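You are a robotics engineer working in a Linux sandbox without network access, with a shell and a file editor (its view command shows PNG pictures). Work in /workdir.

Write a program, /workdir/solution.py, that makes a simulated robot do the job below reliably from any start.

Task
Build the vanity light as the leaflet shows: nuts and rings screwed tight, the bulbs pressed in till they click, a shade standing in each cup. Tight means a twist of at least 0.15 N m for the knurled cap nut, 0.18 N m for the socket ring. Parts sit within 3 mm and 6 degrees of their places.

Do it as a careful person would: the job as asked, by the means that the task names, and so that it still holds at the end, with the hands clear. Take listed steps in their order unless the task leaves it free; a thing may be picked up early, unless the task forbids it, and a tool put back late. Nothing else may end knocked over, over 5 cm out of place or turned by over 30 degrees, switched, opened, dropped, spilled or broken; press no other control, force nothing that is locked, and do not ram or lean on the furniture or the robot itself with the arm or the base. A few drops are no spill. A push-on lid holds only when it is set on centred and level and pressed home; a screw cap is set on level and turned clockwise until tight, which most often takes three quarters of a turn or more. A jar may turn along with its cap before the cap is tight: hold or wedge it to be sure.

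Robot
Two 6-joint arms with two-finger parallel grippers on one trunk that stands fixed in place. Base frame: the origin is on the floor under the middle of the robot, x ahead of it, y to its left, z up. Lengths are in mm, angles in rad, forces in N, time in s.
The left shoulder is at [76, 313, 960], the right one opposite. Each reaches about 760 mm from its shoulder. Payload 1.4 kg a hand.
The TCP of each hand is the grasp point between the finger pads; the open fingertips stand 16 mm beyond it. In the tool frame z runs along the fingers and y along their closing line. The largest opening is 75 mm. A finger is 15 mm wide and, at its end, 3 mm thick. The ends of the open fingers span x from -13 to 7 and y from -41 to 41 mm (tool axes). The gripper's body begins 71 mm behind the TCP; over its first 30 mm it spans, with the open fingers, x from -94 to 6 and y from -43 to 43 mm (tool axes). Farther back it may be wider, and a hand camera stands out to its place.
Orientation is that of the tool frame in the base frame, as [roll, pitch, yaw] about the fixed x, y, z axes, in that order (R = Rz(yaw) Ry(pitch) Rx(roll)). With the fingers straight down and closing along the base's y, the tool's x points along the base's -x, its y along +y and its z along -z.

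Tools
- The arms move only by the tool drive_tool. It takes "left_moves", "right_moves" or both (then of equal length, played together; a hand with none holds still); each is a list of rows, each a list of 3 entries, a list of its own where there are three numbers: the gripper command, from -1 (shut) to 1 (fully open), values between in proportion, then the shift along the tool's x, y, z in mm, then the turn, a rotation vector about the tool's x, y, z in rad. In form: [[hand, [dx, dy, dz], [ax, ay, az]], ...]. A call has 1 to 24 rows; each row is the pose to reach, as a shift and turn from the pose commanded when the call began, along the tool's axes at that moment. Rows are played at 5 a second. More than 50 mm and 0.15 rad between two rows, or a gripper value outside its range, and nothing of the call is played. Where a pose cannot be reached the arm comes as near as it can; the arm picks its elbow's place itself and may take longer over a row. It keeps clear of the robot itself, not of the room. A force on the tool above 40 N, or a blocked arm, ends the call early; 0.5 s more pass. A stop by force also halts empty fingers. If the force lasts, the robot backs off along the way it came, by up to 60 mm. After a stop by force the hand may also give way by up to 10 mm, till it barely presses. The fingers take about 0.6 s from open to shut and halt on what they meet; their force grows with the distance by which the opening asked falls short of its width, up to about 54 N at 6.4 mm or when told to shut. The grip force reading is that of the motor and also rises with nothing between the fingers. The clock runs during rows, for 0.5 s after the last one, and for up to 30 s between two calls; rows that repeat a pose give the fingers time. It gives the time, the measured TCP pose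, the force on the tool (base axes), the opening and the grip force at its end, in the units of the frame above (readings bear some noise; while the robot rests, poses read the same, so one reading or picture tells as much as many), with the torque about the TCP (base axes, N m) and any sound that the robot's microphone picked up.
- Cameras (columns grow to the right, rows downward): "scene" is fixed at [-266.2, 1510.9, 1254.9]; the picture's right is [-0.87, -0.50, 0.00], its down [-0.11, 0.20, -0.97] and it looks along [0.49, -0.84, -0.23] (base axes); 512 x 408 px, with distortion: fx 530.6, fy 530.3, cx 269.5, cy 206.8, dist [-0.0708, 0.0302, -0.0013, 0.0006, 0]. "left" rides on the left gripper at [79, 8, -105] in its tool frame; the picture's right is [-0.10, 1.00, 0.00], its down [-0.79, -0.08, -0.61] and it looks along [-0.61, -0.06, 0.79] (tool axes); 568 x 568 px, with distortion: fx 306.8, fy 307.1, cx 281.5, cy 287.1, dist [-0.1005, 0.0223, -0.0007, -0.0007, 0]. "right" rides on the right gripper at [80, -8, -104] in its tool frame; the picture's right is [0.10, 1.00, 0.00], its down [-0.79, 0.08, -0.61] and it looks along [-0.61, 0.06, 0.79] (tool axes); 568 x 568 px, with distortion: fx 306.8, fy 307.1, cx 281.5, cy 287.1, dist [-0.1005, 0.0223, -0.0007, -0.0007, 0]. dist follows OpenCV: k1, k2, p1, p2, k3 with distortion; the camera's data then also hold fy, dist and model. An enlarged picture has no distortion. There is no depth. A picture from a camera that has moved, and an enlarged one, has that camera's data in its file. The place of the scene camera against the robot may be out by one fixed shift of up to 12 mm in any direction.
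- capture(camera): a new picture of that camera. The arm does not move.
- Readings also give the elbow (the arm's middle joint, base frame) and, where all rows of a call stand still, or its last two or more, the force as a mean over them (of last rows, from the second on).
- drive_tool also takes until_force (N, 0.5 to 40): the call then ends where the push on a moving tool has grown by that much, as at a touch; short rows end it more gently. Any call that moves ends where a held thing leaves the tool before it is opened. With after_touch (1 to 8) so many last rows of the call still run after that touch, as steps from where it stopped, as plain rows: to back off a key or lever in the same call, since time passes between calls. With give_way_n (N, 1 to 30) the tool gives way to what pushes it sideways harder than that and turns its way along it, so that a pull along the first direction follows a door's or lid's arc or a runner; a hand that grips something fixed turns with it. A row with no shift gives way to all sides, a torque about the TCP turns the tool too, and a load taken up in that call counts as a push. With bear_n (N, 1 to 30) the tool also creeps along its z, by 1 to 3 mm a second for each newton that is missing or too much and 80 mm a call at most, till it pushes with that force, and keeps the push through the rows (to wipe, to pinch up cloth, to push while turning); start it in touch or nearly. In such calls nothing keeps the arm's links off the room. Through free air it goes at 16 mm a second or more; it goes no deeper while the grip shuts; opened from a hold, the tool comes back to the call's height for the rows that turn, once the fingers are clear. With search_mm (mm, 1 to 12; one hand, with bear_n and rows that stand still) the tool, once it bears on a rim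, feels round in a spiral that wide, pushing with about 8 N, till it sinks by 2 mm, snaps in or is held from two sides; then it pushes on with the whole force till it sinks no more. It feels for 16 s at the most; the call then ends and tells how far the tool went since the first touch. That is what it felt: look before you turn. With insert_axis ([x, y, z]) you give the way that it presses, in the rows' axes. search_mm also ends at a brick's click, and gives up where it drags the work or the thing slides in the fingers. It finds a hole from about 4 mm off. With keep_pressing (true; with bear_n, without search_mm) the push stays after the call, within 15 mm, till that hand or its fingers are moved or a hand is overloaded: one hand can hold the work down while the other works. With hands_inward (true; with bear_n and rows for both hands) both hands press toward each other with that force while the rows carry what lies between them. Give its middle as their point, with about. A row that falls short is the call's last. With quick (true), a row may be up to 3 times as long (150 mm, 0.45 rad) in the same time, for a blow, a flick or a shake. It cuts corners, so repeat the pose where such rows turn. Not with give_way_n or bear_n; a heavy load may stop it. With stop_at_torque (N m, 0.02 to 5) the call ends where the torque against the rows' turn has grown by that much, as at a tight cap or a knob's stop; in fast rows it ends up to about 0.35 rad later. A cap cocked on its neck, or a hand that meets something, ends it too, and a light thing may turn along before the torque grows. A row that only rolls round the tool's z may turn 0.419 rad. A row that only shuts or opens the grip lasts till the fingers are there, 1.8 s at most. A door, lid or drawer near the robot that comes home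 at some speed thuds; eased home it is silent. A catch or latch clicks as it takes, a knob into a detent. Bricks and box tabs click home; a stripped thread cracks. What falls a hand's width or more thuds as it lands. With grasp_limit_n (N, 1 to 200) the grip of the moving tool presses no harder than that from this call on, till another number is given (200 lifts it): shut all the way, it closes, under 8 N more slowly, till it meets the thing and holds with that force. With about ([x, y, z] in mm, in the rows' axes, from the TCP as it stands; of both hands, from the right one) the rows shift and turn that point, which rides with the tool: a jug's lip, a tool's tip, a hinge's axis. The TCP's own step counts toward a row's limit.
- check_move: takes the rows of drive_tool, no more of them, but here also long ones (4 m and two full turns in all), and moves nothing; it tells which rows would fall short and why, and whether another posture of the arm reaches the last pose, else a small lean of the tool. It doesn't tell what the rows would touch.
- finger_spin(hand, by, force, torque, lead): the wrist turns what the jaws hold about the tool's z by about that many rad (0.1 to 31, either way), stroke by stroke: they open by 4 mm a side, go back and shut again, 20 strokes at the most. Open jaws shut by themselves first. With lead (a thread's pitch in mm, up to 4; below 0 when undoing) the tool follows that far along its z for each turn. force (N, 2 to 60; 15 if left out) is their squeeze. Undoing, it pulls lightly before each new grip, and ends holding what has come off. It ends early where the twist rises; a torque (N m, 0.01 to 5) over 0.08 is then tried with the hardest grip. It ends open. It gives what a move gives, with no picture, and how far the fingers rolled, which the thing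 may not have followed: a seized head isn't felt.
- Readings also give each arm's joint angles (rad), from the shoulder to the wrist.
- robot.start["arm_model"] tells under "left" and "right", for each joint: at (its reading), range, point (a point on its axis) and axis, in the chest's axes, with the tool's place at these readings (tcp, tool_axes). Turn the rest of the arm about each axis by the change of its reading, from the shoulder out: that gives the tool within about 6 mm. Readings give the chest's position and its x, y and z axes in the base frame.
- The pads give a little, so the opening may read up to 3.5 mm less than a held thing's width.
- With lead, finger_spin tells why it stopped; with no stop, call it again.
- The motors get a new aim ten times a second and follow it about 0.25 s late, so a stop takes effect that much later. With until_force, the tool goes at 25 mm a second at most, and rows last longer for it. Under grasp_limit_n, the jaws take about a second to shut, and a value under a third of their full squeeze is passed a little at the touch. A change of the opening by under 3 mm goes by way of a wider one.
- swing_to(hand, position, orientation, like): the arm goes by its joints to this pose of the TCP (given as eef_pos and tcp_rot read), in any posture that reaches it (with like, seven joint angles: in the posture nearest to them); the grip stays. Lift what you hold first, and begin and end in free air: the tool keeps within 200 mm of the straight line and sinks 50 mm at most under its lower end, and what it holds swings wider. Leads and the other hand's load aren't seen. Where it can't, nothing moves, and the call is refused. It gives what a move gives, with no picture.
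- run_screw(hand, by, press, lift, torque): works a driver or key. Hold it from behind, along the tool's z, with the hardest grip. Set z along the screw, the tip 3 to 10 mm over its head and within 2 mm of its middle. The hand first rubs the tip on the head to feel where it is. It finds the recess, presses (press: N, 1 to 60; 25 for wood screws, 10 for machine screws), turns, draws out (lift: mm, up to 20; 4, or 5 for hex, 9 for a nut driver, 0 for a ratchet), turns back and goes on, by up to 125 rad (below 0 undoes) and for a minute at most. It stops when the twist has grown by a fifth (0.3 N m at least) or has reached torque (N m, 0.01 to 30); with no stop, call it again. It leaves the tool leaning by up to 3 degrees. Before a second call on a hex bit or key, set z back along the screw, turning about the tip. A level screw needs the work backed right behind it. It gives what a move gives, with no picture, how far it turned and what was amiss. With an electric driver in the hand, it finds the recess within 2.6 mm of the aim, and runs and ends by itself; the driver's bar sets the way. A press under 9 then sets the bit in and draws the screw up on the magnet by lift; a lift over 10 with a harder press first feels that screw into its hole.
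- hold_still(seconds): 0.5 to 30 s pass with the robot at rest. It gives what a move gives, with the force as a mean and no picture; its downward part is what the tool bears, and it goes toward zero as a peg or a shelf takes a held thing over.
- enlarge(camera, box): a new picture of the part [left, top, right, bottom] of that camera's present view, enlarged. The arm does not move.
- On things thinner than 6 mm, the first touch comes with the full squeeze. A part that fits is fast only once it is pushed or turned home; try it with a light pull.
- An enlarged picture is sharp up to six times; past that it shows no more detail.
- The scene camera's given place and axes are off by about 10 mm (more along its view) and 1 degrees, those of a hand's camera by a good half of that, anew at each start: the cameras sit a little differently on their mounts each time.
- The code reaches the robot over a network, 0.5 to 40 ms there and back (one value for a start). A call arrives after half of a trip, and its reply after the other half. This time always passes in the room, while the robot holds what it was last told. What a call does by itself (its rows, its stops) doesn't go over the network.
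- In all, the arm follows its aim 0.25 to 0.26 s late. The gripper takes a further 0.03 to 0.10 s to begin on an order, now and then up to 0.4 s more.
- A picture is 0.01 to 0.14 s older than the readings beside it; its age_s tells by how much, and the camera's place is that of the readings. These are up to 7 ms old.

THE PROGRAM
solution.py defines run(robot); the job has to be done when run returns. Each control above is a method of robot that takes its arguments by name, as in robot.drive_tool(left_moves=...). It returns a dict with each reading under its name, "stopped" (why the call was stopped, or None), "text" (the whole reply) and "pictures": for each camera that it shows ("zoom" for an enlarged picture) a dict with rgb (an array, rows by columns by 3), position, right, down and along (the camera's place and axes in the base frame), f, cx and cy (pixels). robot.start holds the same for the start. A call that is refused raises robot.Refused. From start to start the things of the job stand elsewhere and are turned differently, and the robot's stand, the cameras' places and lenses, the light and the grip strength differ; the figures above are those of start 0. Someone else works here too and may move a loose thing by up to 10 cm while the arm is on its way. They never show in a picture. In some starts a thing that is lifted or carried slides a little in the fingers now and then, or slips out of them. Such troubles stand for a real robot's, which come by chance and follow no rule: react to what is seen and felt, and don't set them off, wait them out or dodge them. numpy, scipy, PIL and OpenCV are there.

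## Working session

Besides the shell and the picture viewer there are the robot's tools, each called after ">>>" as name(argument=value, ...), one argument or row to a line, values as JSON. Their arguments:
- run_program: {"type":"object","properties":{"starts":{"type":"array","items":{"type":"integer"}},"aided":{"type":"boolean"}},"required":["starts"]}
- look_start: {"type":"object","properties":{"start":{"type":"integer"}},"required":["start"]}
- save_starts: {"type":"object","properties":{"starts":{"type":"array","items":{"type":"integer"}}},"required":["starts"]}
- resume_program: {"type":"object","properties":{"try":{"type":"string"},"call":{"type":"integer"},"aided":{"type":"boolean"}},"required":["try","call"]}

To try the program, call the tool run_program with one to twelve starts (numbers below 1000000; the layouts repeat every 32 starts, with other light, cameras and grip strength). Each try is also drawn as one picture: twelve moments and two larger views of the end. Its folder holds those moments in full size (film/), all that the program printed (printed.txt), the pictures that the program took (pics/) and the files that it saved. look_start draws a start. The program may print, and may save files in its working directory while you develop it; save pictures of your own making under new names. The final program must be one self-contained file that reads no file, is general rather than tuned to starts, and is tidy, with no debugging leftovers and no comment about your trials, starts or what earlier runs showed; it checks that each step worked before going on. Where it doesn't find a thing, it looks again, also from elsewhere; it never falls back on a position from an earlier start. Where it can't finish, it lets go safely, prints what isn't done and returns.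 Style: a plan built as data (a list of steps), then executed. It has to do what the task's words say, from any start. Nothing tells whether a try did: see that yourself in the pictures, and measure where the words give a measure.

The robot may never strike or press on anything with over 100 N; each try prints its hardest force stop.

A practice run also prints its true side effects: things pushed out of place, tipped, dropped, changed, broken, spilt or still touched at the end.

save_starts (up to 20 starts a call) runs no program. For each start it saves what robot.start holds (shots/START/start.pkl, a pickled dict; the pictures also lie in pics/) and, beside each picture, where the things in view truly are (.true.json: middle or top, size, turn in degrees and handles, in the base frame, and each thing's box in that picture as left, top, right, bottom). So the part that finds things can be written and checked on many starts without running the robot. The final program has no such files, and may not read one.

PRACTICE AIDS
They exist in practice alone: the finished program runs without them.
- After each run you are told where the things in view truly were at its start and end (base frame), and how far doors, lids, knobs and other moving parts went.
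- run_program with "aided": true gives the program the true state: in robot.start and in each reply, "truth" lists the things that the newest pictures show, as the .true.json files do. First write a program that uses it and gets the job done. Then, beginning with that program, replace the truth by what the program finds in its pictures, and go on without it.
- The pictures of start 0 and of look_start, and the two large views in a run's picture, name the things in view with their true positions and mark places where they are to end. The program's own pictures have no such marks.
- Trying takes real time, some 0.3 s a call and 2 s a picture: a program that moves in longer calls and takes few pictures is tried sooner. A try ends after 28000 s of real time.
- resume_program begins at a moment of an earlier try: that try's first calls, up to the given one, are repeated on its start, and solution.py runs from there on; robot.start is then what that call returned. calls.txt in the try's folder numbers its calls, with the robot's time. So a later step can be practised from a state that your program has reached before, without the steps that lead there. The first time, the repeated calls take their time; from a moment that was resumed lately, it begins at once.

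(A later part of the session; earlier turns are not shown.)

```bash
cd /workdir; cat dev/src/i_skills.py dev/src/j_plan.py
```

```text
# --------------------------------------------------------------------------
# The worker: looking round, fetching parts and fitting them
# --------------------------------------------------------------------------

# Places to look at, ahead of and beside the base's middle, with the heading, slant and distance of the look.
LOOKS = np.array([(-60, 0, -0.5, 0.7, 450), (-40, 30, -1.3, 0.5, 380), (-50, 60, 0.1, 0.45, 330),
                  (-20, -20, -0.8, 0.85, 300), (-170, 40, 0.45, 0.25, 330), (-150, 230, 0, 0.25, 340),
                  (70, 260, 0, 0.65, 370), (-70, 260, -1.3, 0.5, 360), (-10, 200, -0.7, 0.45, 330)])
LOOK_SPREAD = np.array([40, 40, 0.35, 0.12, 30])
# The fixtures: where to expect each from the base's middle, its turn, and how far off that may be.
FIXTURES = [('table', (-280, 0, 0), 0, on_table(8, 0.01)),
            ('left leaflet', (55, 195, 0), 0, np.array([12, 12, 0.1, 0.002, 0.04, 0.005])),
            ('right leaflet', (55, -195, 0), 0, np.array([12, 12, 0.1, 0.002, 0.04, 0.005])),
            ('rack', (-90, 0, 0), -np.pi / 2, on_table(10, 0.03))]
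GRIP_PLAY = np.array([1.0, 0.1, 1.0, 0.005, 0.03, 0.005])  # how a part can move between the pads
TIGHT_TWIST = 0.32  # N m, about twice what the leaflet asks for
SCREWING_SQUEEZE = {'nut': 4.0, 'ring': 3.0}  # mm; the pads slip before a thread can strip
BACK_SWING, MOST_TURNS = 10.0, 15
# Tries at a mouth: how many times as short of it to begin, how far aside, with which turn and with which push.
TRIES = [(1, 0, 0, 3.2), (1.3, 0, 0.06, 4), (1.2, 1, -0.06, 4), (1.2, -1, 0.12, 4.8), (1.5, 0, -0.12, 4.8), (1, 0, 0, 5.5)]


class Worker:
    def __init__(self, robot, needed):
        """`needed` lists the kind and the place of each part of the lamp."""
        self.scene = Scene(robot)
        self.planner = Planner(self.scene)
        self.scene.base = self.scene.add('base', pose((560, -40, TABLE_HEIGHT), about(UP, -np.pi / 2)), on_table(55, 0.03))
        self.needed, self.mounted, self.fixtures = needed, {}, []

    def beside_base(self, place, yaw=0.0):
        return self.scene.base.pose() @ pose(rotation=about(UP, np.pi / 2)) @ pose(place, about(UP, yaw))

    def offset(self, part, place):
        """Where a part is from a pose on the base."""
        return (inverse(self.scene.base.pose() @ place) @ part.pose())[:3, 3]

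    def report(self, *what):
        pass

    # Getting about

    def park(self, arm):
        parked = arm.solve(pose((300, 450 * arm.sign, 1020), tool_axes(0, 0.2)))
        if np.abs(arm.joints - parked).max() > 0.1:
            path = self.planner.way(arm, parked)
            if path is None:
                raise Trouble(f'the {arm.side} arm has no clear way out')
            arm.go(path)

    def travel(self, arm, joints):
        self.park(arm.partner)
        path = self.planner.way(arm, joints)
        if path is None:
            raise Trouble(f'the {arm.side} arm has no clear way')
        arm.go(path)

    # Looking

    def look_at(self, arm, ahead, aside, heading, slant, distance):
        """A picture of a place near the base, which also calibrates the arm; None if that fails."""
        target = self.beside_base((ahead, aside * arm.sign, 0))[:3, 3]
        joints = self.planner.viewpoint(arm, target, heading * arm.sign, slant, distance, TABLE_HEIGHT + 160)
        if joints is None or self.planner.way(arm, joints) is None:
            return None
        arm.grip = FULL_OPENING
        self.travel(arm, joints)
        view = arm.picture()
        self.scene.see_fingers(view)
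        tries, enough = (2, GOOD_FIT) if arm.calibrated else (30, SURE_FIT)
        arm.calibrated |= self.scene.observe(view, [self.scene.base], 10000, tries, enough).get(self.scene.base, 0) > enough
        return view if arm.calibrated else None

    def find_base(self, looks):
        for arm in self.scene.arms:
            self.park(arm.partner)
            if any(self.look_at(arm, *look) for look in looks):
                self.fixtures = [self.scene.add(kind, self.beside_base(place, yaw), on_table(1), self.scene.base)
                                 for kind, place, yaw, _ in FIXTURES]
                self.scene.table = self.fixtures[0]
                return
        raise Trouble('the base is not in sight')

    def take_stock(self):
        """Brings the scene up to date; while parts are missing, looks again from other places."""
        for stray in (0, 1, 1.5):
            looks = LOOKS + stray * LOOK_SPREAD * self.scene.random.normal(size=LOOKS.shape)
            if not self.fixtures:
                self.find_base(looks)
            survey = Survey(self.scene)
            for arm in self.scene.arms:
                self.park(arm.partner)
                for view in filter(None, (self.look_at(arm, *look) for look in looks)):
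                    survey.keep(view)
            if not self.find_parts(survey):
                return

    def find_parts(self, survey):
        """Keeps the loose parts that the survey confirms and seeks the others; returns the kinds not found."""
        for part in self.scene.loose():
            if not survey.refit(part, part.pose(), resting_spread(part.kind, part.pose(), 2), 0.8 * sure_find(part.kind)):
                self.scene.things.remove(part)
        known = Counter(thing.kind for thing in self.scene.things)
        missing = list((Counter(kind for kind, _ in self.needed) - known).elements())
        self.fit_fixtures(survey)
        if 'bar' in missing:
            survey.accept(survey.find_bar(self.beside_base((-220, 0, 0), -np.pi / 2)), missing)
        survey.find_upright(missing)
        survey.find_fallen(missing)
        self.fit_fixtures(survey)
        self.report('missing', missing)
        return missing

    def fit_fixtures(self, survey):
        for thing, (_, place, yaw, spread) in zip(self.fixtures, FIXTURES):
            survey.refit(thing, self.beside_base(place, yaw), spread, 0.3)

    def check_around(self, arm, point):
        """Makes sure that the loose parts near a point still stand where they stood."""
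        fits = self.scene.observe(arm.picture(), [self.scene.base] + self.scene.loose(), tries=3)
        for part, quality in fits.items():
            if part is not self.scene.base and quality < GOOD_FIT and length(part.middle() - point) < 200:
                self.measure(arm, part, [part], resting_spread(part.kind, part.pose(), 1.5), 0.25)

    def measure(self, arm, part, things, spread, enough=GOOD_FIT, axes=None):
        """Fits a part and some other things in a close view, more widely if the first try fails; a hidden part passes."""
        view = arm.picture() if part.kind == 'bar' else arm.close_up(part.middle(), max(100, 2.6 * part.radius))
        for widening, tries in ((1, 1), (3, 8)):
            part.loosen(widening * np.asarray(spread), axes)
            fits = self.scene.observe(view, things, tries=tries)
            if fits.get(part, 0) > enough or (part not in fits and tries == 1):
                return view
            things = [part]
        raise Trouble(f'the {part.kind} is not where it should be')

    def inspect(self, arm, play):
        """Measures the carried part against the base."""
        view = self.measure(arm, arm.held, [self.scene.base, arm.held], play * GRIP_PLAY, 0.3, arm.pose() @ pose(PINCH))
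        if arm.held.kind == 'bulb' and play > 1:
            self.scene.find_spin(view, arm.held)

    # Taking and leaving

    def settle(self, arm, tool):
        """Takes the pinch the last few millimetres down, without touching what is below."""
        wanted = tool @ pose(PINCH)
        for _ in range(3):
            lowered = arm.trimmed(pose(PINCH), wanted, [9, 9, 0.1, 9, 9, 9], SHOULDER)
            miss = difference(wanted, arm.pose(lowered) @ pose(PINCH))[:3]
            if abs(miss @ tool[:3, 1]) < 2 and abs(miss @ np.cross(tool[:3, 1], UP)) < 1.5:
                break
            arm.steady(arm.trimmed(pose(PINCH), wanted, [0.3, 0.3, 0.1, 0.01, 0.01, 0.02], SHOULDER + SMOOTH_JOINTS))
        arm.sink((arm.pose() @ pose(PINCH) - wanted)[2, 3])

    def pick(self, arm, part, grasp):
        """Takes a part; returns False instead if a closer look shows it turned otherwise than the grasp assumes."""
        handling, assumed = HANDLING[part.kind], part.pose()
        hover = arm.solve(raised(assumed @ grasp, HOVER))
        arm.grip = opening_for(part.kind)
        if np.abs(arm.joints - hover).max() > 0.1:
            self.travel(arm, self.planner.drawn_back(arm, hover, TABLE_HEIGHT + 150, 0)[0])
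            self.check_around(arm, part.middle())
        self.travel(arm, hover)
        view = self.measure(arm, part, [part], resting_spread(part.kind, part.pose(), 1))
        if part.kind == 'bulb' and not part.examined:
            self.scene.find_spin(view, part)
            part.examined = True
            if length(difference(part.pose(), assumed)[3:]) > 0.15:
                return False
        arm.glide(arm.before_sinking(part.pose() @ grasp, 6))
        self.measure(arm, part, [part], resting_spread(part.kind, part.pose(), 0.5), 0.3)
        self.settle(arm, part.pose() @ grasp)
        self.report('grasp', difference(part.pose() @ grasp @ pose(PINCH), arm.pose() @ pose(PINCH)))
        arm.set_grip(0, handling.squeeze)
        if abs(arm.opening - handling.width + 1) > 4:
            raise Trouble(f'the fingers missed the {part.kind}')
        part.came_from = part.pose()
        self.take_over(arm, part)
        arm.glide(raised(arm.pose(), HOVER), 14)
        return True

    @staticmethod
    def take_over(arm, part):
        """Notes that a part now rides on the hand, centred between the pads."""
        pinch = arm.pose() @ pose(PINCH)
        gripped = carry(inverse(part.pose()), pinch[:3, 3]) * ([1, 0, 1] if part.kind == 'bar' else UP)
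        off_centre = carry(inverse(pinch) @ part.pose(), gripped)[1]
        part.put(shifted(part.pose(), -off_centre * pinch[:3, 1]), [1, 0.3, 1, 0.02, 0.04, 0.03], arm, pinch)
        arm.held = part

    def let_go(self, arm, where, rise):
        """Opens the hand from a part that comes to rest at this pose, and draws it up."""
        part, arm.held = arm.held, None
        part.put(where, on_table(1, 0.02), self.scene.base)
        part.examined = False
        arm.release(opening_for(part.kind))
        arm.glide(raised(arm.pose(), rise), 14)

    def set_down(self, arm, placing=None):
        """Leaves the carried part on a free spot, if possible on one from which it can go to its place."""
        part = arm.held
        options = [(20 * DETOUR, part.came_from)]
        placing = 0 * GRASPS[part.kind][0][..., 0, 0] if placing is None else placing
        for spot, _, onward in self.planner.stopovers(part, part.came_from, placing):
            cost, spin = self.planner.best_spin(arm, spot)
            options.append((cost + onward, spot @ spin))
        spot = min(options, key=lambda option: option[0])[1]
        self.travel(arm, arm.solve(shifted(spot, 25 * UP) @ inverse(part.anchor)))
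        self.scene.observe(arm.picture(), [self.scene.base] + [other for other in self.scene.loose() if other is not part])
        self.inspect(arm, 2)
        arm.glide(arm.before_sinking(spot @ inverse(part.anchor), 6))
        self.settle(arm, shifted(spot, -UP) @ inverse(part.anchor))
        self.let_go(arm, shifted(spot, (part.pose() - spot)[:3, 3] * [1, 1, 0]), HOVER)

    def make_room(self, *_):
        """Moves to a free spot each part that the growing lamp would hem in."""
        for part in self.planner.hemmed_in([key for key in self.needed if key not in self.mounted]):
            placing = self.planner.grasp_costs(part.kind, *self.planner.placement(part.kind, dict(self.needed)[part.kind]))
            for _ in range(2):
                cost, arm, grasp = self.planner.detour(part, placing)
                self.report('detour', cost, part)
                if np.isfinite(cost) and self.pick(arm, part, grasp):
                    self.inspect(arm, 2)
                    self.set_down(arm, placing)
                    break

    def fetch(self, kind, x):
        """Takes a part in such a way that it can go to its place; returns the arm and the part's turn there."""
        places = [x] + [other for key, other in self.needed if key == kind and other != x and (kind, other) not in self.mounted]
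        for _ in range(6):
            part, (cost, arm, grasp) = self.planner.choose(kind, places)
            self.report('choice', arm.side, cost, np.degrees(np.arctan2(-grasp[2, 0], -grasp[2, 2])), grasp[:3, 3])
            if not self.pick(arm, part, grasp):
                continue
            self.inspect(arm, 2)
            cost, spin = self.planner.best_spin(arm, *self.planner.placement(kind, x))
            if cost < DETOUR:
                return arm, spin
            self.set_down(arm, self.planner.grasp_costs(kind, *self.planner.placement(kind, x)))
        raise Trouble(f'no grasp suits the {kind}')

    # Fitting

    def over(self, arm, place, height):
        """The tool pose that holds the carried part this high over a pose on the base."""
        return shifted(self.scene.base.pose() @ place, height * UP) @ inverse(arm.held.anchor)

    def aimed(self, arm, place):
        """Joints near the present ones that put the carried part at a pose on the base."""
        turns = {'bar': [0.004, 0.02, 0.001], 'bulb': [0.02, 0.02, 0.01]}.get(arm.held.kind, [0.02, 0.02, 0.05])
        return arm.trimmed(arm.held.anchor, self.scene.base.pose() @ place, [0.1] * 3 + turns, SHOULDER + SMOOTH_JOINTS)

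    def upright(self, arm, place):
        """Joints that hold the carried part upright at the level of a pose on the base, over where it now is."""
        return arm.solve(self.over(arm, place @ pose(self.offset(arm.held, place) * [1, 1, 0]), 0))

    def enter(self, arm, mouth):
        """Slants the carried part so that its low edge drops in, drags it till it catches, and rights it."""
        part, fit = arm.held, FITS[arm.held.kind]
        facing = (inverse(self.scene.base.pose()) @ arm.pose() @ arm.camera.anchor)[:3, 2] * [1, 1, 0]
        facing = unit({'bar': LEFT, 'bulb': np.sign(facing)}.get(part.kind, facing))
        way = facing * np.sign(fit.short)
        for short, aside, yaw, push in TRIES:
            start = mouth[:3, 3] - short * fit.short * facing + aside * np.cross(facing, UP)
            axes = about(np.cross(facing, UP), fit.slant) @ about(UP, yaw * (part.kind == 'bulb')) @ mouth[:3, :3]
            arm.glide(arm.before_sinking(self.over(arm, pose(start, axes), 0), 8), 8)
            self.inspect(arm, 0.7)
            arm.drag(self.aimed(arm, pose(start - UP, axes)), self.scene.base.pose()[:3, :3] @ way, short * abs(fit.short) + fit.beyond, push)
            self.report('dragged', short, difference(part.pose(), self.scene.base.pose() @ mouth), arm.reply[arm.side + '_contact_force'])
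            if length(self.offset(part, mouth)[:2]) < 8:
                turned = shifted(mouth, -5 * UP) @ pose(rotation=about(UP, yaw * (part.kind == 'bulb')))
                arm.wriggle(self.upright(arm, turned), push / 2)
                self.report('righted', difference(part.pose(), self.scene.base.pose() @ mouth))
                self.inspect(arm, 0.7)
                self.report('entered', difference(part.pose(), self.scene.base.pose() @ mouth), arm.camera.pose()[:3, 2])
                offset = self.offset(part, mouth)
                if offset[2] < -2.7 and length(offset[:2]) < 7:
                    return
            arm.glide(shifted(arm.pose(), (9 - min(self.offset(part, mouth)[2], 0)) * UP), 6)
        raise Trouble(f'the {part.kind} did not go on')

    def lower(self, arm, place):
        """Works the carried part down as far as the fingers can follow; let go there, it slides home."""
        heights = np.arange(0, 25, 2.0)
        joints = arm.solve(np.array([self.over(arm, place, height) for height in heights]))
        gaps = np.minimum(*(self.scene.clearance(arm, joints, opening) for opening in (arm.opening, opening_for(arm.held.kind))))
        lowest, before = max(heights[gaps < 2] + 2, default=0), np.inf
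        for _ in range(12):
            height = self.offset(arm.held, place)[2]
            stuck = height > before - 4
            self.report('lowered', lowest, self.offset(arm.held, place))
            if height < lowest + (9 if stuck else 3.5):
                return
            if stuck:
                arm.glide(self.over(arm, place, height + 6), 6)
            arm.wriggle(arm.solve(self.over(arm, place, max(height - 15, lowest - 1))))
            before = height
        raise Trouble(f'the {arm.held.kind} is stuck on its way down')

    def press_home(self, arm, place):
        """Pushes the carried part in, ever harder and leaning it either way, till it clicks."""
        forward = unit(np.cross((inverse(self.scene.base.pose()) @ arm.pose())[:3, 1], UP))
        for force, shift in ((4, 0), (6, 0), (7, 2.5), (7, -2.5), (8, 5), (8, -5)):
            if arm.held.clicked:
                return
            arm.wriggle(arm.solve(self.over(arm, shifted(place, shift * forward), 0)), force)
            self.report('home', force, self.offset(arm.held, place), arm.reply[arm.side + '_contact_force'])
        if not arm.held.clicked:
            raise Trouble(f'the {arm.held.kind} did not click')

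    def in_place(self, part, x, lowest, highest):
        """Whether a part stands upright at its place, with its foot between two heights; a bulb must have clicked."""
        where = inverse(self.scene.base.pose()) @ part.pose()
        play = 5 if part.kind == 'bulb' else 2.5
        self.report('seat', where[:3, 3] - [x, 0, lowest], part)
        return (length(where[:2, 3] - [x, 0]) < 3.5 and lowest - play < where[2, 3] < highest + play and where[2, 2] > 0.99
                and (part.clicked or part.kind != 'bulb'))

    def check_seat(self, arm, part, x, lowest, highest):
        """Looks at a part on the lamp, and counts it as mounted only if it is in place."""
        part.fitted = False
        self.mounted.pop((part.kind, x), None)
        self.measure(arm, part, [self.scene.base, part], [0.5, 0.5, 1.5 + (highest - lowest) / 3, 0.01, 0.01, 0.005], 0.3)
        if not self.in_place(part, x, lowest, highest):
            raise Trouble(f'the {part.kind} does not sit in its place')
        part.fitted, self.mounted[part.kind, x] = True, part

    def put_on(self, kind, x):
        fit = FITS[kind]
        for part in self.scene.loose():
            if part.kind == kind and self.in_place(part, x, fit.seat, fit.rest):
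                part.put(self.scene.base.pose() @ pose((x, 0, fit.rest)), [0.5, 0.5, 1, 0, 0, 0.01], self.scene.base)
                part.fitted, self.mounted[kind, x] = True, part
                return
        arm, spin = self.fetch(kind, x)
        part = arm.held
        clear, mouth, rest = (pose((x, 0, height)) @ spin for height in fit[:3])
        self.travel(arm, arm.solve(self.over(arm, clear, 18)))
        if kind != 'bar':
            self.scene.observe(arm.picture(), [self.scene.base])
        self.inspect(arm, 2)
        if fit.clear > fit.mouth:
            arm.glide(self.over(arm, mouth, 22))
        part.clicked = False
        self.enter(arm, mouth)
        if kind == 'bulb':
            self.press_home(arm, rest)
        else:
            self.lower(arm, rest)
        self.let_go(arm, self.scene.base.pose() @ rest, fit.clear + 12 - fit.rest)
        self.check_seat(arm, part, x, fit.rest, fit.rest)

    def screw_tight(self, kind, x):
        if (kind, x) not in self.mounted:
            self.put_on(kind, x)
        part, width, fit = self.mounted[kind, x], HANDLING[kind].width, FITS[kind]
        arm, tools = self.planner.stroke(kind, x)
        arm.grip = width + 10
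        self.travel(arm, arm.solve(raised(self.scene.base.pose() @ tools[0], HOVER)))
        self.check_seat(arm, part, x, fit.seat, fit.rest + 1.5)
        tools = self.scene.base.pose() @ tools
        arm.glide(raised(tools[0], BACK_SWING))
        arm.follow(spaced(arm.solve(raised(tools, BACK_SWING)), 44))
        idle, lift, stroke = arm.twist(), 0.0, STROKE_STEP * (len(tools) - 1)
        self.report('stroke', arm.side, stroke, idle, arm.pose()[2, :3])
        for turned in np.arange(0, MOST_TURNS * 2 * np.pi, stroke):
            lift = np.clip(lift + 0.7 * self.swing_back(arm, tools, lift, width), -6, 6)
            twist = arm.turn_shut(arm.solve(tools), width - SCREWING_SQUEEZE[kind]) - idle
            self.report('turned', turned + stroke, twist, arm.opening, arm.reply[arm.side + '_finger_force'], lift, ((arm.pose() - tools[-1]) @ pose(PINCH))[:3, 3])
            if twist > 0.13:
                self.swing_back(arm, tools, lift, width)
                if self.tighten(arm, arm.solve(tools), idle):
                    break
        else:
            raise Trouble(f'the {kind} turns without getting tight')
        arm.release(width + 10)
        self.swing_back(arm, tools, BACK_SWING, width)
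        arm.glide(raised(arm.pose(), HOVER - BACK_SWING), 14)
        part.put(self.scene.base.pose() @ pose((x, 0, fit.seat)), [0.3, 0.3, 1, 0, 0, 0], self.scene.base)
        self.check_seat(arm, part, x, fit.seat, fit.seat)

    def swing_back(self, arm, tools, lift, width):
        """Takes the open hand in an arc back to the start of a stroke; returns how much too low it ends."""
        arc = arm.solve(raised(tools, BACK_SWING))
        way_back = spaced([arm.joints, *arc[:np.argmin(length(arc - arm.joints)) + 1][::-1]], 46)
        descent = np.linspace(arc[0], arm.solve(raised(tools[0], lift)), 4)
        arm.release(width + 10, [*way_back, *descent[1:], descent[-1]])
        self.report('back', ((arm.pose() - tools[0]) @ pose(PINCH))[:3, 3])
        return ((tools[0] - arm.pose()) @ pose(PINCH))[2, 3]

    def tighten(self, arm, path, idle):
        """One stroke in small steps with the hardest grip; says if the twist got high enough."""
        try:
            arm.set_grip(0, 200)
            for joints in spaced(path, 10):
                arm.follow([joints])
                self.report('tighten', arm.twist() - idle)
                if arm.twist() - idle > TIGHT_TWIST:
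                    return True
        except Slip:
            pass
        return False

    # Getting out of trouble

    def withdraw(self, arm):
        """Frees a hand: what it still holds is set down on the table, and the arm is parked."""
        part = arm.held
        if part and arm.opening < HANDLING[part.kind].width - 5:
            arm.held = None
            part.put(part.pose(), on_table(1), self.scene.base)
        if not arm.held:
            arm.set_grip(arm.opening + 14)
        height = TABLE_HEIGHT + 150 + (part.radius if arm.held else 0)
        if arm.pose()[2, 3] < height:
            arm.go([self.planner.drawn_back(arm, arm.joints, z, 0)[0] for z in np.linspace(arm.pose()[2, 3], height, 6)], 14)
        if arm.held:
            self.set_down(arm)
        self.park(arm)

    def stand_clear(self, arm):
        """Frees a hand for good; a part that cannot be taken away is left where it is."""
        for _ in range(3):
            try:
                return self.withdraw(arm)
            except Trouble as trouble:
                print(f'stand clear: {trouble}')
        arm.release(FULL_OPENING)

    def carry_out(self, step):
        """Does one step; after trouble it frees the hands, looks round and tries again."""
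        for attempt in range(ATTEMPTS):
            try:
                if attempt:
                    for arm in sorted(self.scene.arms, key=lambda arm: abs(arm.pose()[1, 3])):
                        self.withdraw(arm)
                if attempt or not self.fixtures:
                    self.take_stock()
                step.action(self, step.kind, step.place)
                return True
            except Trouble as trouble:
                print(f'{describe(step)}: {trouble}')
        return False


# --------------------------------------------------------------------------
# The job, in the leaflet's order. A place is measured along the base from its middle.
# --------------------------------------------------------------------------

Step = namedtuple('Step', 'action kind place')

LAMPS = (0.0, -110.0, 110.0)
ATTEMPTS = 5
PLAN = [
    Step(Worker.make_room, None, None),
    Step(Worker.put_on, 'bar', 0.0),
    *(Step(action, 'nut', x) for x in STUDS for action in (Worker.put_on, Worker.screw_tight)),
    *(Step(Worker.put_on, 'sleeve', x) for x in LAMPS),
    *(Step(Worker.put_on, 'cup', x) for x in LAMPS),
    *(Step(action, 'ring', x) for x in LAMPS for action in (Worker.put_on, Worker.screw_tight)),
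    *(Step(Worker.put_on, 'bulb', x) for x in LAMPS),
    *(Step(Worker.put_on, 'shade', x) for x in LAMPS),
]


def describe(step):
    return step.action.__name__.replace('_', ' ') + (f' the {step.kind} at {step.place:+.0f} mm' if step.kind else '')


def run(robot):
    worker = Worker(robot, list(dict.fromkeys((step.kind, step.place) for step in PLAN if step.kind)))
    steps = list(PLAN)
    while steps and worker.carry_out(steps[0]):
        steps.pop(0)
    for arm in worker.scene.arms:
        worker.stand_clear(arm)
    print('Not done: ' + '; '.join(map(describe, steps)) if steps else 'The lamp is built.')
```

```bash
cd /workdir; cat dev/src/e_arm.py dev/src/f_scene.py
```

```text
# --------------------------------------------------------------------------
# One arm: where it truly is, and how to move it in spite of its friction
# --------------------------------------------------------------------------

OFFSET_SPREAD = np.array([0.015, 0.015, 0.015, 0.04, 0.04, 0.04])
SAG_SPREAD = np.array([0.001, 0.002, 0.002, 0.007, 0.007, 0.007])  # rad per N m
WOBBLE_SPREAD = np.array([0.0011, 0.0013, 0.0016, 0.002, 0.002, 0.002])  # play and reading noise
FRICTION_LAG = np.array([4.5, 24, 16, 15, 11, 11]) / 1000  # how far a moving joint trails its aim
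RESTING_LAG = np.array([0, -3, -3, 0, 0, 0]) / 1000
STIFFNESS = np.array([80, 80, 80, 10, 10, 10])  # N m per rad
SHOULDER = np.array([0, 1, 0, 0, 0, 0]) * 0.1
SMOOTH_JOINTS = np.array([1, 0, 0, 1, 1, 1]) * 0.1  # the shoulder and the elbow stick and then jump
WEIGHTS = {'bar': 1.8, 'shade': 0.8}
ROW_SHIFT, ROW_TURN, ROWS_PER_CALL = 48.0, 0.145, 24


def spaced(waypoints, pace):
    """Joints along a path, one set a row, at most `pace` mm apart and slower at both ends."""
    waypoints = np.array(waypoints)
    fine = np.vstack([waypoints[:1]] + [np.linspace(a, b, 9)[1:] for a, b in zip(waypoints, waypoints[1:])])
    travel = np.r_[0, np.cumsum(row_sizes(fine) + 1e-9)]
    rows = int(travel[-1] / pace) + 2
    speed = np.minimum(1, np.minimum(np.arange(rows) + 1, rows - np.arange(rows)) / 2)
    marks = np.cumsum(speed) / speed.sum() * travel[-1]
    return np.array([np.interp(marks, travel, column) for column in fine.T]).T


def row_sizes(path):
    """The tool's steps along a path of joints; a turn counts like the shift that takes as long."""
    tools = chain(path)[0]
    steps = inverse(tools[:-1]) @ tools[1:]
    turns = Rotation.from_matrix(steps[:, :3, :3]).magnitude()
    return np.maximum(length(steps[:, :3, 3]), turns * ROW_SHIFT / ROW_TURN)


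class Arm:
    """`joints` are as read and `aim` as commanded; `pose` is the tool's believed true pose."""

    def __init__(self, robot, side, belief):
        self.robot, self.side, self.belief = robot, side, belief
        self.sign = 1 if side == 'left' else -1
        self.given_mount = pose((60, 300 * self.sign, 960))
        self.mount = Frame(belief, self.given_mount, (12, 7, 7, 0.01, 0.014, 0.003))
        self.block = belief.enrol(self, 18)
        self.errors = np.zeros((3, 6))  # offset, sag and wobble of each joint
        belief.renew(self.block, np.diag(np.r_[OFFSET_SPREAD, SAG_SPREAD, WOBBLE_SPREAD] ** 2))
        self.joints, self.opening = self.read_joints(robot.start), robot.start[side + '_grip_width']
        self.aim, self.grip = self.joints, FULL_OPENING
        self.held, self.partner, self.calibrated = None, None, False
        self.refused = np.zeros((0, 6))  # postures beyond which the robot would not go
        picture = robot.start['pictures'][side]
        axes = Rotation.from_matrix(np.c_[picture['right'], picture['down'], picture['along']]).as_matrix()
        lens = self.pose() @ inverse(self.given_pose(self.joints)) @ pose(picture['position'], axes)
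        self.wide = View(picture, self)
        self.camera = Frame(belief, lens, (4, 4, 10, 0.006, 0.006, 0.006), self, lens)

    # Where the arm is

    def given_pose(self, joints):
        return self.given_mount @ chain(joints)[0]

    def true_joints(self, joints):
        offset, sag, wobble = self.errors
        return joints + offset + sag * gravity_torques(joints) + wobble

    def pose(self, joints=None):
        return self.mount.pose() @ chain(self.true_joints(self.joints if joints is None else joints))[0]

    def solve(self, tool):
        """The joint readings at which the tool truly has this pose."""
        true = joints_for(inverse(self.mount.pose()) @ tool)
        guess = 2 * true - self.true_joints(true)
        return guess + true - self.true_joints(guess)

    def bulk(self, joints):
        """Centres and radii of a few large balls that hold the whole arm."""
        tool, points, _ = chain(self.true_joints(joints))
        centres = np.concatenate([LINK_BALLS[:, :6] @ points, carry(tool, BULKY_HAND[:, :3])], -2)
        return carry(self.mount.pose(), centres), np.r_[LINK_BALLS[:, 6], BULKY_HAND[:, 3]]

    def balls(self, joints, opening, load=None):
        """Centres and radii of many small balls that fill the arm and its load."""
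        tool, points, _ = chain(self.true_joints(joints))
        load = np.zeros((0, 3)) if load is None else load
        hand = np.vstack([HAND_BALLS[:, :3] + np.outer(HAND_BALLS[:, 4], LEFT) * opening / 2, load])
        centres = np.concatenate([LINK_BALLS[:, :6] @ points, carry(tool, hand)], -2)
        radii = np.r_[LINK_BALLS[:, 6], HAND_BALLS[:, 3] + SPARE_ROOM, np.zeros(len(load))]
        return carry(self.mount.pose(), centres), radii

    def twists(self, joints):
        return adjoint(self.mount.pose()) @ joint_twists(self.true_joints(joints))

    def trimmed(self, riding, wanted, tolerances, leeway):
        """Joints that bring a frame riding on the tool near a pose; each joint moves only by about its leeway."""
        joints = self.joints
        for _ in range(3):
            at = self.pose(joints) @ riding
            slopes = adjoint(pose(-at[:3, 3])) @ self.twists(joints) / np.c_[tolerances]
            gone = slopes @ (joints - self.joints) + difference(wanted, at) / tolerances
            slopes = slopes * leeway
            joints = self.joints + leeway * np.linalg.solve(slopes.T @ slopes + np.eye(6), slopes.T @ gone)
        return joints

    def sensitivity(self):
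        result, twists = self.mount.sensitivity(), self.twists(self.joints)
        result[:, self.block] += np.hstack([twists, twists * gravity_torques(self.joints), twists])
        return result

    def absorb(self, step):
        self.errors += step.reshape(3, 6)

    def read_joints(self, reply):
        """The joints that fit both the angle readings and the pose reading."""
        angles = np.array(reply[self.side + '_joint angles'])[[0, 1, 3, 4, 5, 6]]
        joints = (angles - np.array([0, 0, 1, 1, 1, 0]) * np.pi / 2) * [-self.sign, 1, 1, 1, self.sign, self.sign]
        axes = Rotation.from_euler('xyz', reply[self.side + '_tcp_rot']).as_matrix()
        tool, scale = chain(joints)[0], np.repeat([0.003, 1], 3)
        miss = twist_of(inverse(self.given_mount @ tool) @ pose(reply[self.side + '_eef_pos'], axes)) * scale
        slopes = scale[:, None] * (adjoint(inverse(tool)) @ joint_twists(joints))
        return joints + np.linalg.solve(slopes.T @ slopes + np.eye(6), slopes.T @ miss)

    def assume(self, joints, opening):
        """Takes the arm to be at these joints; the farther it went, the more its wobble changed."""
        moved = length(joints - self.joints)
        keep = np.exp(-moved / 0.3 - min(40 * moved, 0.16))
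        self.belief.renew(slice(self.block.stop - 6, self.block.stop), np.diag(WOBBLE_SPREAD ** 2), keep)
        self.errors[2] *= keep
        self.joints, self.opening = joints, opening

    def note(self, reply):
        self.assume(self.read_joints(reply), reply[self.side + '_grip_width'])
        self.reply = reply

    # How it moves

    def rows(self, aims, grips):
        """The rows of drive_tool that lead from the present aim through these."""
        steps = [twist_of(step) for step in inverse(chain(self.aim)[0]) @ chain(aims)[0]]
        return [[2 * grip / FULL_OPENING - 1, step[:3].tolist(), step[3:].tolist()] for grip, step in zip(grips, steps)]

    def drive(self, aims, grips=None, **options):
        """Commands these joints and openings, a row each; by default the grip stays."""
        rows = np.c_[np.vstack([self.aim, aims]), np.r_[self.grip, [self.grip] * len(aims) if grips is None else grips]]
        rows[:, 2] = np.maximum(rows[:, 2], STRAIGHT_ELBOW + 0.05)
        while (long := np.flatnonzero(row_sizes(rows[:, :6]) > ROW_SHIFT)).size:
            rows = np.insert(rows, long + 1, (rows[long] + rows[long + 1]) / 2, 0)
        for some in np.array_split(rows[1:], (len(rows) - 2) // ROWS_PER_CALL + 1):
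            reply = self.robot.drive_tool(**{self.side + '_moves': self.rows(some[:, :6], some[:, 6])}, **options)
            self.note(reply)
            self.partner.note(reply)
            self.aim, self.grip = some[-1, :6], some[-1, 6]
            if self.held:
                self.held.clicked |= any(sound in reply['text'] for sound in ('snap', 'click'))
                self.held.clicked &= 'heard: pop' not in reply['text']
            if 'out of reach' in reply['text']:
                self.refused = np.vstack([self.refused, self.joints])
            if reply['stopped'] or 'out of reach' in reply['text']:
                self.catch_up()
                self.partner.catch_up()
                if 'left the tool' in reply['text']:
                    raise Slip(f'the {self.side} hand lost its hold')
                raise Trouble(f'the {self.side} arm was stopped: {reply["stopped"] or "out of reach"}')

    def catch_up(self):
        """Commands the arm to just where it is, as a stop leaves the commanded pose unknown."""
        self.aim = self.joints
        position, orientation, angles = (list(self.reply[f'{self.side}_{name}']) for name in ('eef_pos', 'tcp_rot', 'joint angles'))
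        with suppress(self.robot.Refused):
            self.note(self.robot.swing_to(hand=self.side, position=position, orientation=orientation, like=angles))

    def lead(self, joints, force):
        """How far the aim has to lie beyond these joints to bear the load and press with a force."""
        if not self.held:
            return RESTING_LAG
        slopes = self.slopes(self.held.anchor[:3, 3], joints)
        return RESTING_LAG + (force + WEIGHTS.get(self.held.kind, 0.2) * UP) @ slopes / 1000 / STIFFNESS

    def aims(self, path, force=0.0):
        """The aims that make the readings follow these joints: each moving joint is led by its friction lag."""
        at, way, aims = self.joints, np.zeros(6), []
        for joints in path:
            moving = np.abs(joints - at) > 0.0005
            way, at = np.where(moving, np.sign(joints - at), way), np.where(moving, joints, at)
            aims.append(joints + way * FRICTION_LAG + self.lead(joints, force))
        return aims

    def follow(self, path, force=0.0, rest=1):
        aims = self.aims(path, force)
        self.drive(aims + aims[-1:] * rest)

    def go(self, waypoints, pace=36.0, **options):
        self.follow(spaced([self.joints] + list(waypoints), pace), **options)

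    def glide(self, tool, pace=10.0, rest=2, **options):
        """Goes straight to a tool pose."""
        start = self.pose()
        step = twist_of(inverse(start) @ tool)
        self.go(self.solve(start @ twisted(np.outer(np.linspace(0, 1, 5)[1:], step))), pace, rest=rest, **options)

    def steady(self, joints):
        """Shakes the smooth joints free of their friction, ever less, so that they come to rest as asked."""
        joints = np.where(SMOOTH_JOINTS, joints, self.joints)
        shake = np.outer(np.r_[np.linspace(2.0, 0.7, 14) * np.resize([1, 1, -1, -1], 14), 0], FRICTION_LAG * (SMOOTH_JOINTS > 0))
        self.drive(joints + self.lead(joints, 0) + shake)

    def slopes(self, point, joints):
        """How a point that rides on the tool moves with each joint."""
        return (adjoint(pose(-carry(self.pose(joints), point))) @ self.twists(joints))[:3]

    def shoulder_turn(self, depth, joints=None):
        """The change of the joints by which the shoulder alone lowers the tool."""
        return -depth / self.slopes(PINCH, self.joints if joints is None else joints)[2, 1] * (SHOULDER > 0)

    def before_sinking(self, tool, depth):
        joints = self.solve(tool)
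        return self.pose(joints - self.shoulder_turn(depth, joints))

    def sink(self, depth):
        """Lowers the tool by the shoulder alone, and pushes on if friction holds it back."""
        goal = self.joints + self.shoulder_turn(depth)
        self.follow(np.linspace(self.joints, goal, 4)[1:])
        for _ in range(4):
            missing = ((self.pose() - self.pose(goal)) @ pose(PINCH))[2, 3]
            if missing < 1.5:
                return
            self.drive([self.aim + self.shoulder_turn(min(missing, 4))] * 2)

    def drag(self, start, way, distance, push):
        """Sets the carried part down at a posture and slides it along a level way, pushing lightly and shaking."""
        slopes = self.slopes(self.held.anchor[:3, 3], start)
        self.steady(start)
        landed = start + self.lead(start, 0) + FRICTION_LAG * (SHOULDER > 0)
        pushing = start + self.lead(start, -push * UP) + FRICTION_LAG * (SHOULDER > 0)
        onward = np.linalg.pinv(slopes * [1, 1, 0, 1, 0, 0]) @ way
        sway = FRICTION_LAG * [1.6, 0, 0, 0, 1.6 * np.sign(slopes[:, 0] @ slopes[:, 4]), 1.3]
        sliding = pushing + np.outer(np.linspace(0, distance, 17), onward) + np.outer(np.resize([1, 1, -1, -1], 17), sway)
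        self.drive(np.vstack([np.linspace(self.aim, landed, 5)[1:], np.linspace(landed, pushing, 4)[1:], sliding]))

    def wriggle(self, joints, force=0.0):
        """Goes to a posture and pushes down there, while the wrist shakes the carried part free of friction and ledges."""
        share = np.minimum(np.arange(1, 13) / 8, 1)
        lag = np.sign((joints - self.joints).round(3)) * FRICTION_LAG * (SMOOTH_JOINTS == 0)
        lag[1] = FRICTION_LAG[1] if force else lag[1]
        lead = self.lead(joints, -force * UP) + lag
        shake = np.outer([1.6, 1.6, -1.6, -1.6] * 2 + [1.2, -1.2, 0, 0], FRICTION_LAG * (SMOOTH_JOINTS > 0))
        leads = lead + np.outer(np.maximum(1 - 2 * share, 0), self.aim - self.joints - lead)
        self.drive(self.joints + np.outer(share, joints - self.joints) + leads + shake)

    def twist(self):
        """The torque that resists a clockwise turn, seen from above, with the joints' friction in it."""
        return self.reply[self.side + '_wrist_torque'][2]

    def turn_shut(self, path, opening):
        """Shuts the fingers and follows a path; returns the twist at its end, endless if they slipped."""
        aims = [self.aim] + self.aims(spaced(path, 46))
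        try:
            self.drive(aims + aims[-1:], [opening] * (len(aims) + 1), grasp_limit_n=200)
        except Slip:
            return np.inf
        return self.twist()

    def release(self, opening, path=()):
        """Stops pushing, opens the fingers and then follows a path."""
        for _ in range(3):
            aims = self.aims([self.joints, self.joints, *path])
            try:
                return self.drive(aims, [self.grip] + [min(opening, FULL_OPENING)] * (len(aims) - 1))
            except Slip:
                self.grip = min(opening, FULL_OPENING)

    def set_grip(self, opening, force=None):
        self.grip = float(np.clip(opening, 0, FULL_OPENING))
        self.drive([self.aim], **({'grasp_limit_n': force} if force else {}))

    # What it sees

    def picture(self):
        return View(self.robot.capture(camera=self.side)['pictures'][self.side], self)

    def close_up(self, point, span):
        """An enlarged picture of `span` mm around a point."""
        seen, wide = carry(inverse(self.camera.pose()), point), self.wide
        half = np.clip(wide.focal[0] * span / 2 / length(seen), wide.size[0] / 12, wide.size[0] / 2 - 1)
        middle = np.clip(wide.project(seen), half, wide.size - half)
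        box = np.r_[middle - half, middle + half].round().tolist()
        return View(self.robot.enlarge(camera=self.side, box=box)['pictures']['zoom'], self)


# --------------------------------------------------------------------------
# The scene: all things and both arms, what a picture says of them, and what is in the way
# --------------------------------------------------------------------------

GOOD_FIT, SURE_FIT = 0.4, 0.56
FAR_ENOUGH, ELBOW_ROOM = 30.0, 15.0
TOUCHABLE = {'table': 3.0, 'base': 1.0, 'bar': 3.0, 'rack': 1.0, 'cup': 1.0}  # a near miss of these is less grave
ROBOT_BODY = Hull(corners_of((-200, -500, 0), (166, 500, 862)))


class Scene:
    def __init__(self, robot):
        self.belief = Belief()
        self.arms = [Arm(robot, side, self.belief) for side in ('left', 'right')]
        self.arms[1].partner, self.arms[0].partner = self.arms
        self.fingers = {arm: Thing(self.belief, 'fingers', arm.pose(), (0.5, 0.2, 0.5, 0.002, 0.004, 0.002), arm)
                        for arm in self.arms}
        self.things = []
        self.base = self.table = None
        self.random = np.random.default_rng(0)

    def add(self, kind, where, spread, parent=None):
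        self.things.append(Thing(self.belief, kind, where, spread, parent))
        return self.things[-1]

    def loose(self):
        return [thing for thing in self.things if thing.kind in HANDLING and not thing.fitted]

    def hands(self, camera):
        return [(hand_shape(arm.opening), inverse(arm.pose()) @ camera) for arm in self.arms]

    def blockers(self, camera, middle, radius, leave_out=None):
        """The things that may hide a ball from a camera, each with the camera's pose in its axes."""
        eye, sight = camera[:3, 3], middle - camera[:3, 3]
        found = []
        for thing in self.things:
            centre = thing.middle()
            share = np.clip((centre - eye) @ sight / (sight @ sight), 0, 1)
            near = length(eye + share * sight - centre) < thing.radius + radius
            if near and thing is not leave_out and thing.kind != 'table':
                found.append((thing.shape, inverse(thing.pose()) @ camera))
        return found

    def sight(self, view, thing, blockers, budget, tries):
        """The best fit of a thing; until one is sure, further tries start from other likely poses."""
        expected, sensitivity = self.belief.relation(view.arm.camera, thing)
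        covariance = sensitivity @ self.belief.covariance @ sensitivity.T
        fits = [track(view, thing.shape, expected, covariance, blockers, budget)]
        for twist in self.random.multivariate_normal(np.zeros(6), covariance, tries - 1):
            if fits[-1] and fits[-1].quality > SURE_FIT:
                break
            fits.append(track(view, thing.shape, expected @ twisted(twist), covariance / 5, blockers, budget))
        return max(filter(None, fits), key=lambda fit: fit.quality, default=None)

    def see_fingers(self, view):
        """Learns where a camera sits on its hand from the open fingers in its picture."""
        sighting = self.sight(view, self.fingers[view.arm], [], 10000, 5)
        if sighting and sighting.quality > SURE_FIT:
            self.belief.learn(view.arm.camera, self.fingers[view.arm], sighting)

    def find_spin(self, view, bulb):
        """Turns the belief of a bulb about its own axis to where its tongue fits a close view best."""
        camera = view.arm.camera.pose()
        expected, blockers = inverse(camera) @ bulb.pose(), self.hands(camera) + self.blockers(camera, bulb.middle(), 40, bulb)
        if (view.outline(bulb.shape, expected, blockers).points[:, 2] < TONGUE - 1).sum() < 18:
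            return
        covariance, options = np.diag([0.5, 0.5, 0.3, 0.02, 0.02, 0.06]) ** 2, []
        for spin in pose(rotation=about(UP, np.arange(-9, 9) * np.pi / 18)):
            if fit := track(view, bulb.shape, expected @ spin, covariance, blockers, 200):
                angle = twist_of(inverse(expected) @ fit.pose)[5]
                options.append((fit.quality + 0.05 * np.exp(-(angle / 0.15) ** 2), angle))
        bulb.spin(max(options, default=(0, 0))[1])

    def observe(self, view, things, budget=5000, tries=1, enough=GOOD_FIT):
        """Learns from one picture; returns how well each thing fitted that should show in it."""
        fits = {}
        for thing in things:
            camera = view.arm.camera.pose()
            blockers = self.hands(camera) + self.blockers(camera, thing.middle(), thing.radius, thing)
            sighting = self.sight(view, thing, blockers, budget, tries)
            if sighting:
                fits[thing] = sighting.quality
                if sighting.quality > enough:
                    self.belief.learn(view.arm.camera, thing, sighting)
        return fits

    def gap_at(self, points):
        """How far points are from the solids on the table."""
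        gaps = [thing.shape.distance(carry(inverse(thing.pose()), points.reshape(-1, 3)))
                for thing in self.things if thing is not self.table]
        return np.min(gaps, 0).reshape(points.shape[:-1])

    def room_at(self, points):
        """Like `gap_at`, but all the space in and over a part counts as taken."""
        gaps = [length((points - thing.middle())[..., :2]) - FOOT_RADIUS[thing.kind]
                for thing in self.things if thing.kind in FOOT_RADIUS]
        return np.min([self.gap_at(points)] + gaps, 0)

    def clearance(self, arm, joints, opening, load=None, company=True):
        """The least gap between an arm and all else, for each set of joints.

        `load` holds points of a carried part in tool axes; `company` says if the other arm counts.
        """
        things = [thing for thing in self.things if thing is not arm.held]
        middles, reaches = np.array([thing.middle() for thing in things]), [thing.radius for thing in things]
        other_centres, other_radii = arm.partner.bulk(arm.partner.joints)
        result = []
        for some in np.array_split(joints, len(joints) // 150 + 1):
            centres, radii = arm.balls(some, opening, load)
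            points, radii = centres.reshape(-1, 3), np.tile(radii, len(some))
            gaps = np.minimum(ROBOT_BODY.distance(points) - radii, FAR_ENOUGH)
            if company:
                gaps = np.minimum(gaps, (cdist(points, other_centres) - other_radii).min(1) - radii - ELBOW_ROOM)
            for thing, near in zip(things, cdist(middles, points) - radii < np.add(reaches, FAR_ENOUGH)[:, None]):
                if near.any():
                    gap = thing.shape.distance(carry(inverse(thing.pose()), points[near])) - radii[near]
                    gaps[near] = np.minimum(gaps[near], gap + TOUCHABLE.get(thing.kind, 0))
            result.append(gaps.reshape(centres.shape[:2]).min(1))
        refused = 150 * cdist(joints, arm.refused).min(1, initial=np.inf) - 15
        return np.minimum(np.concatenate(result), refused)
```

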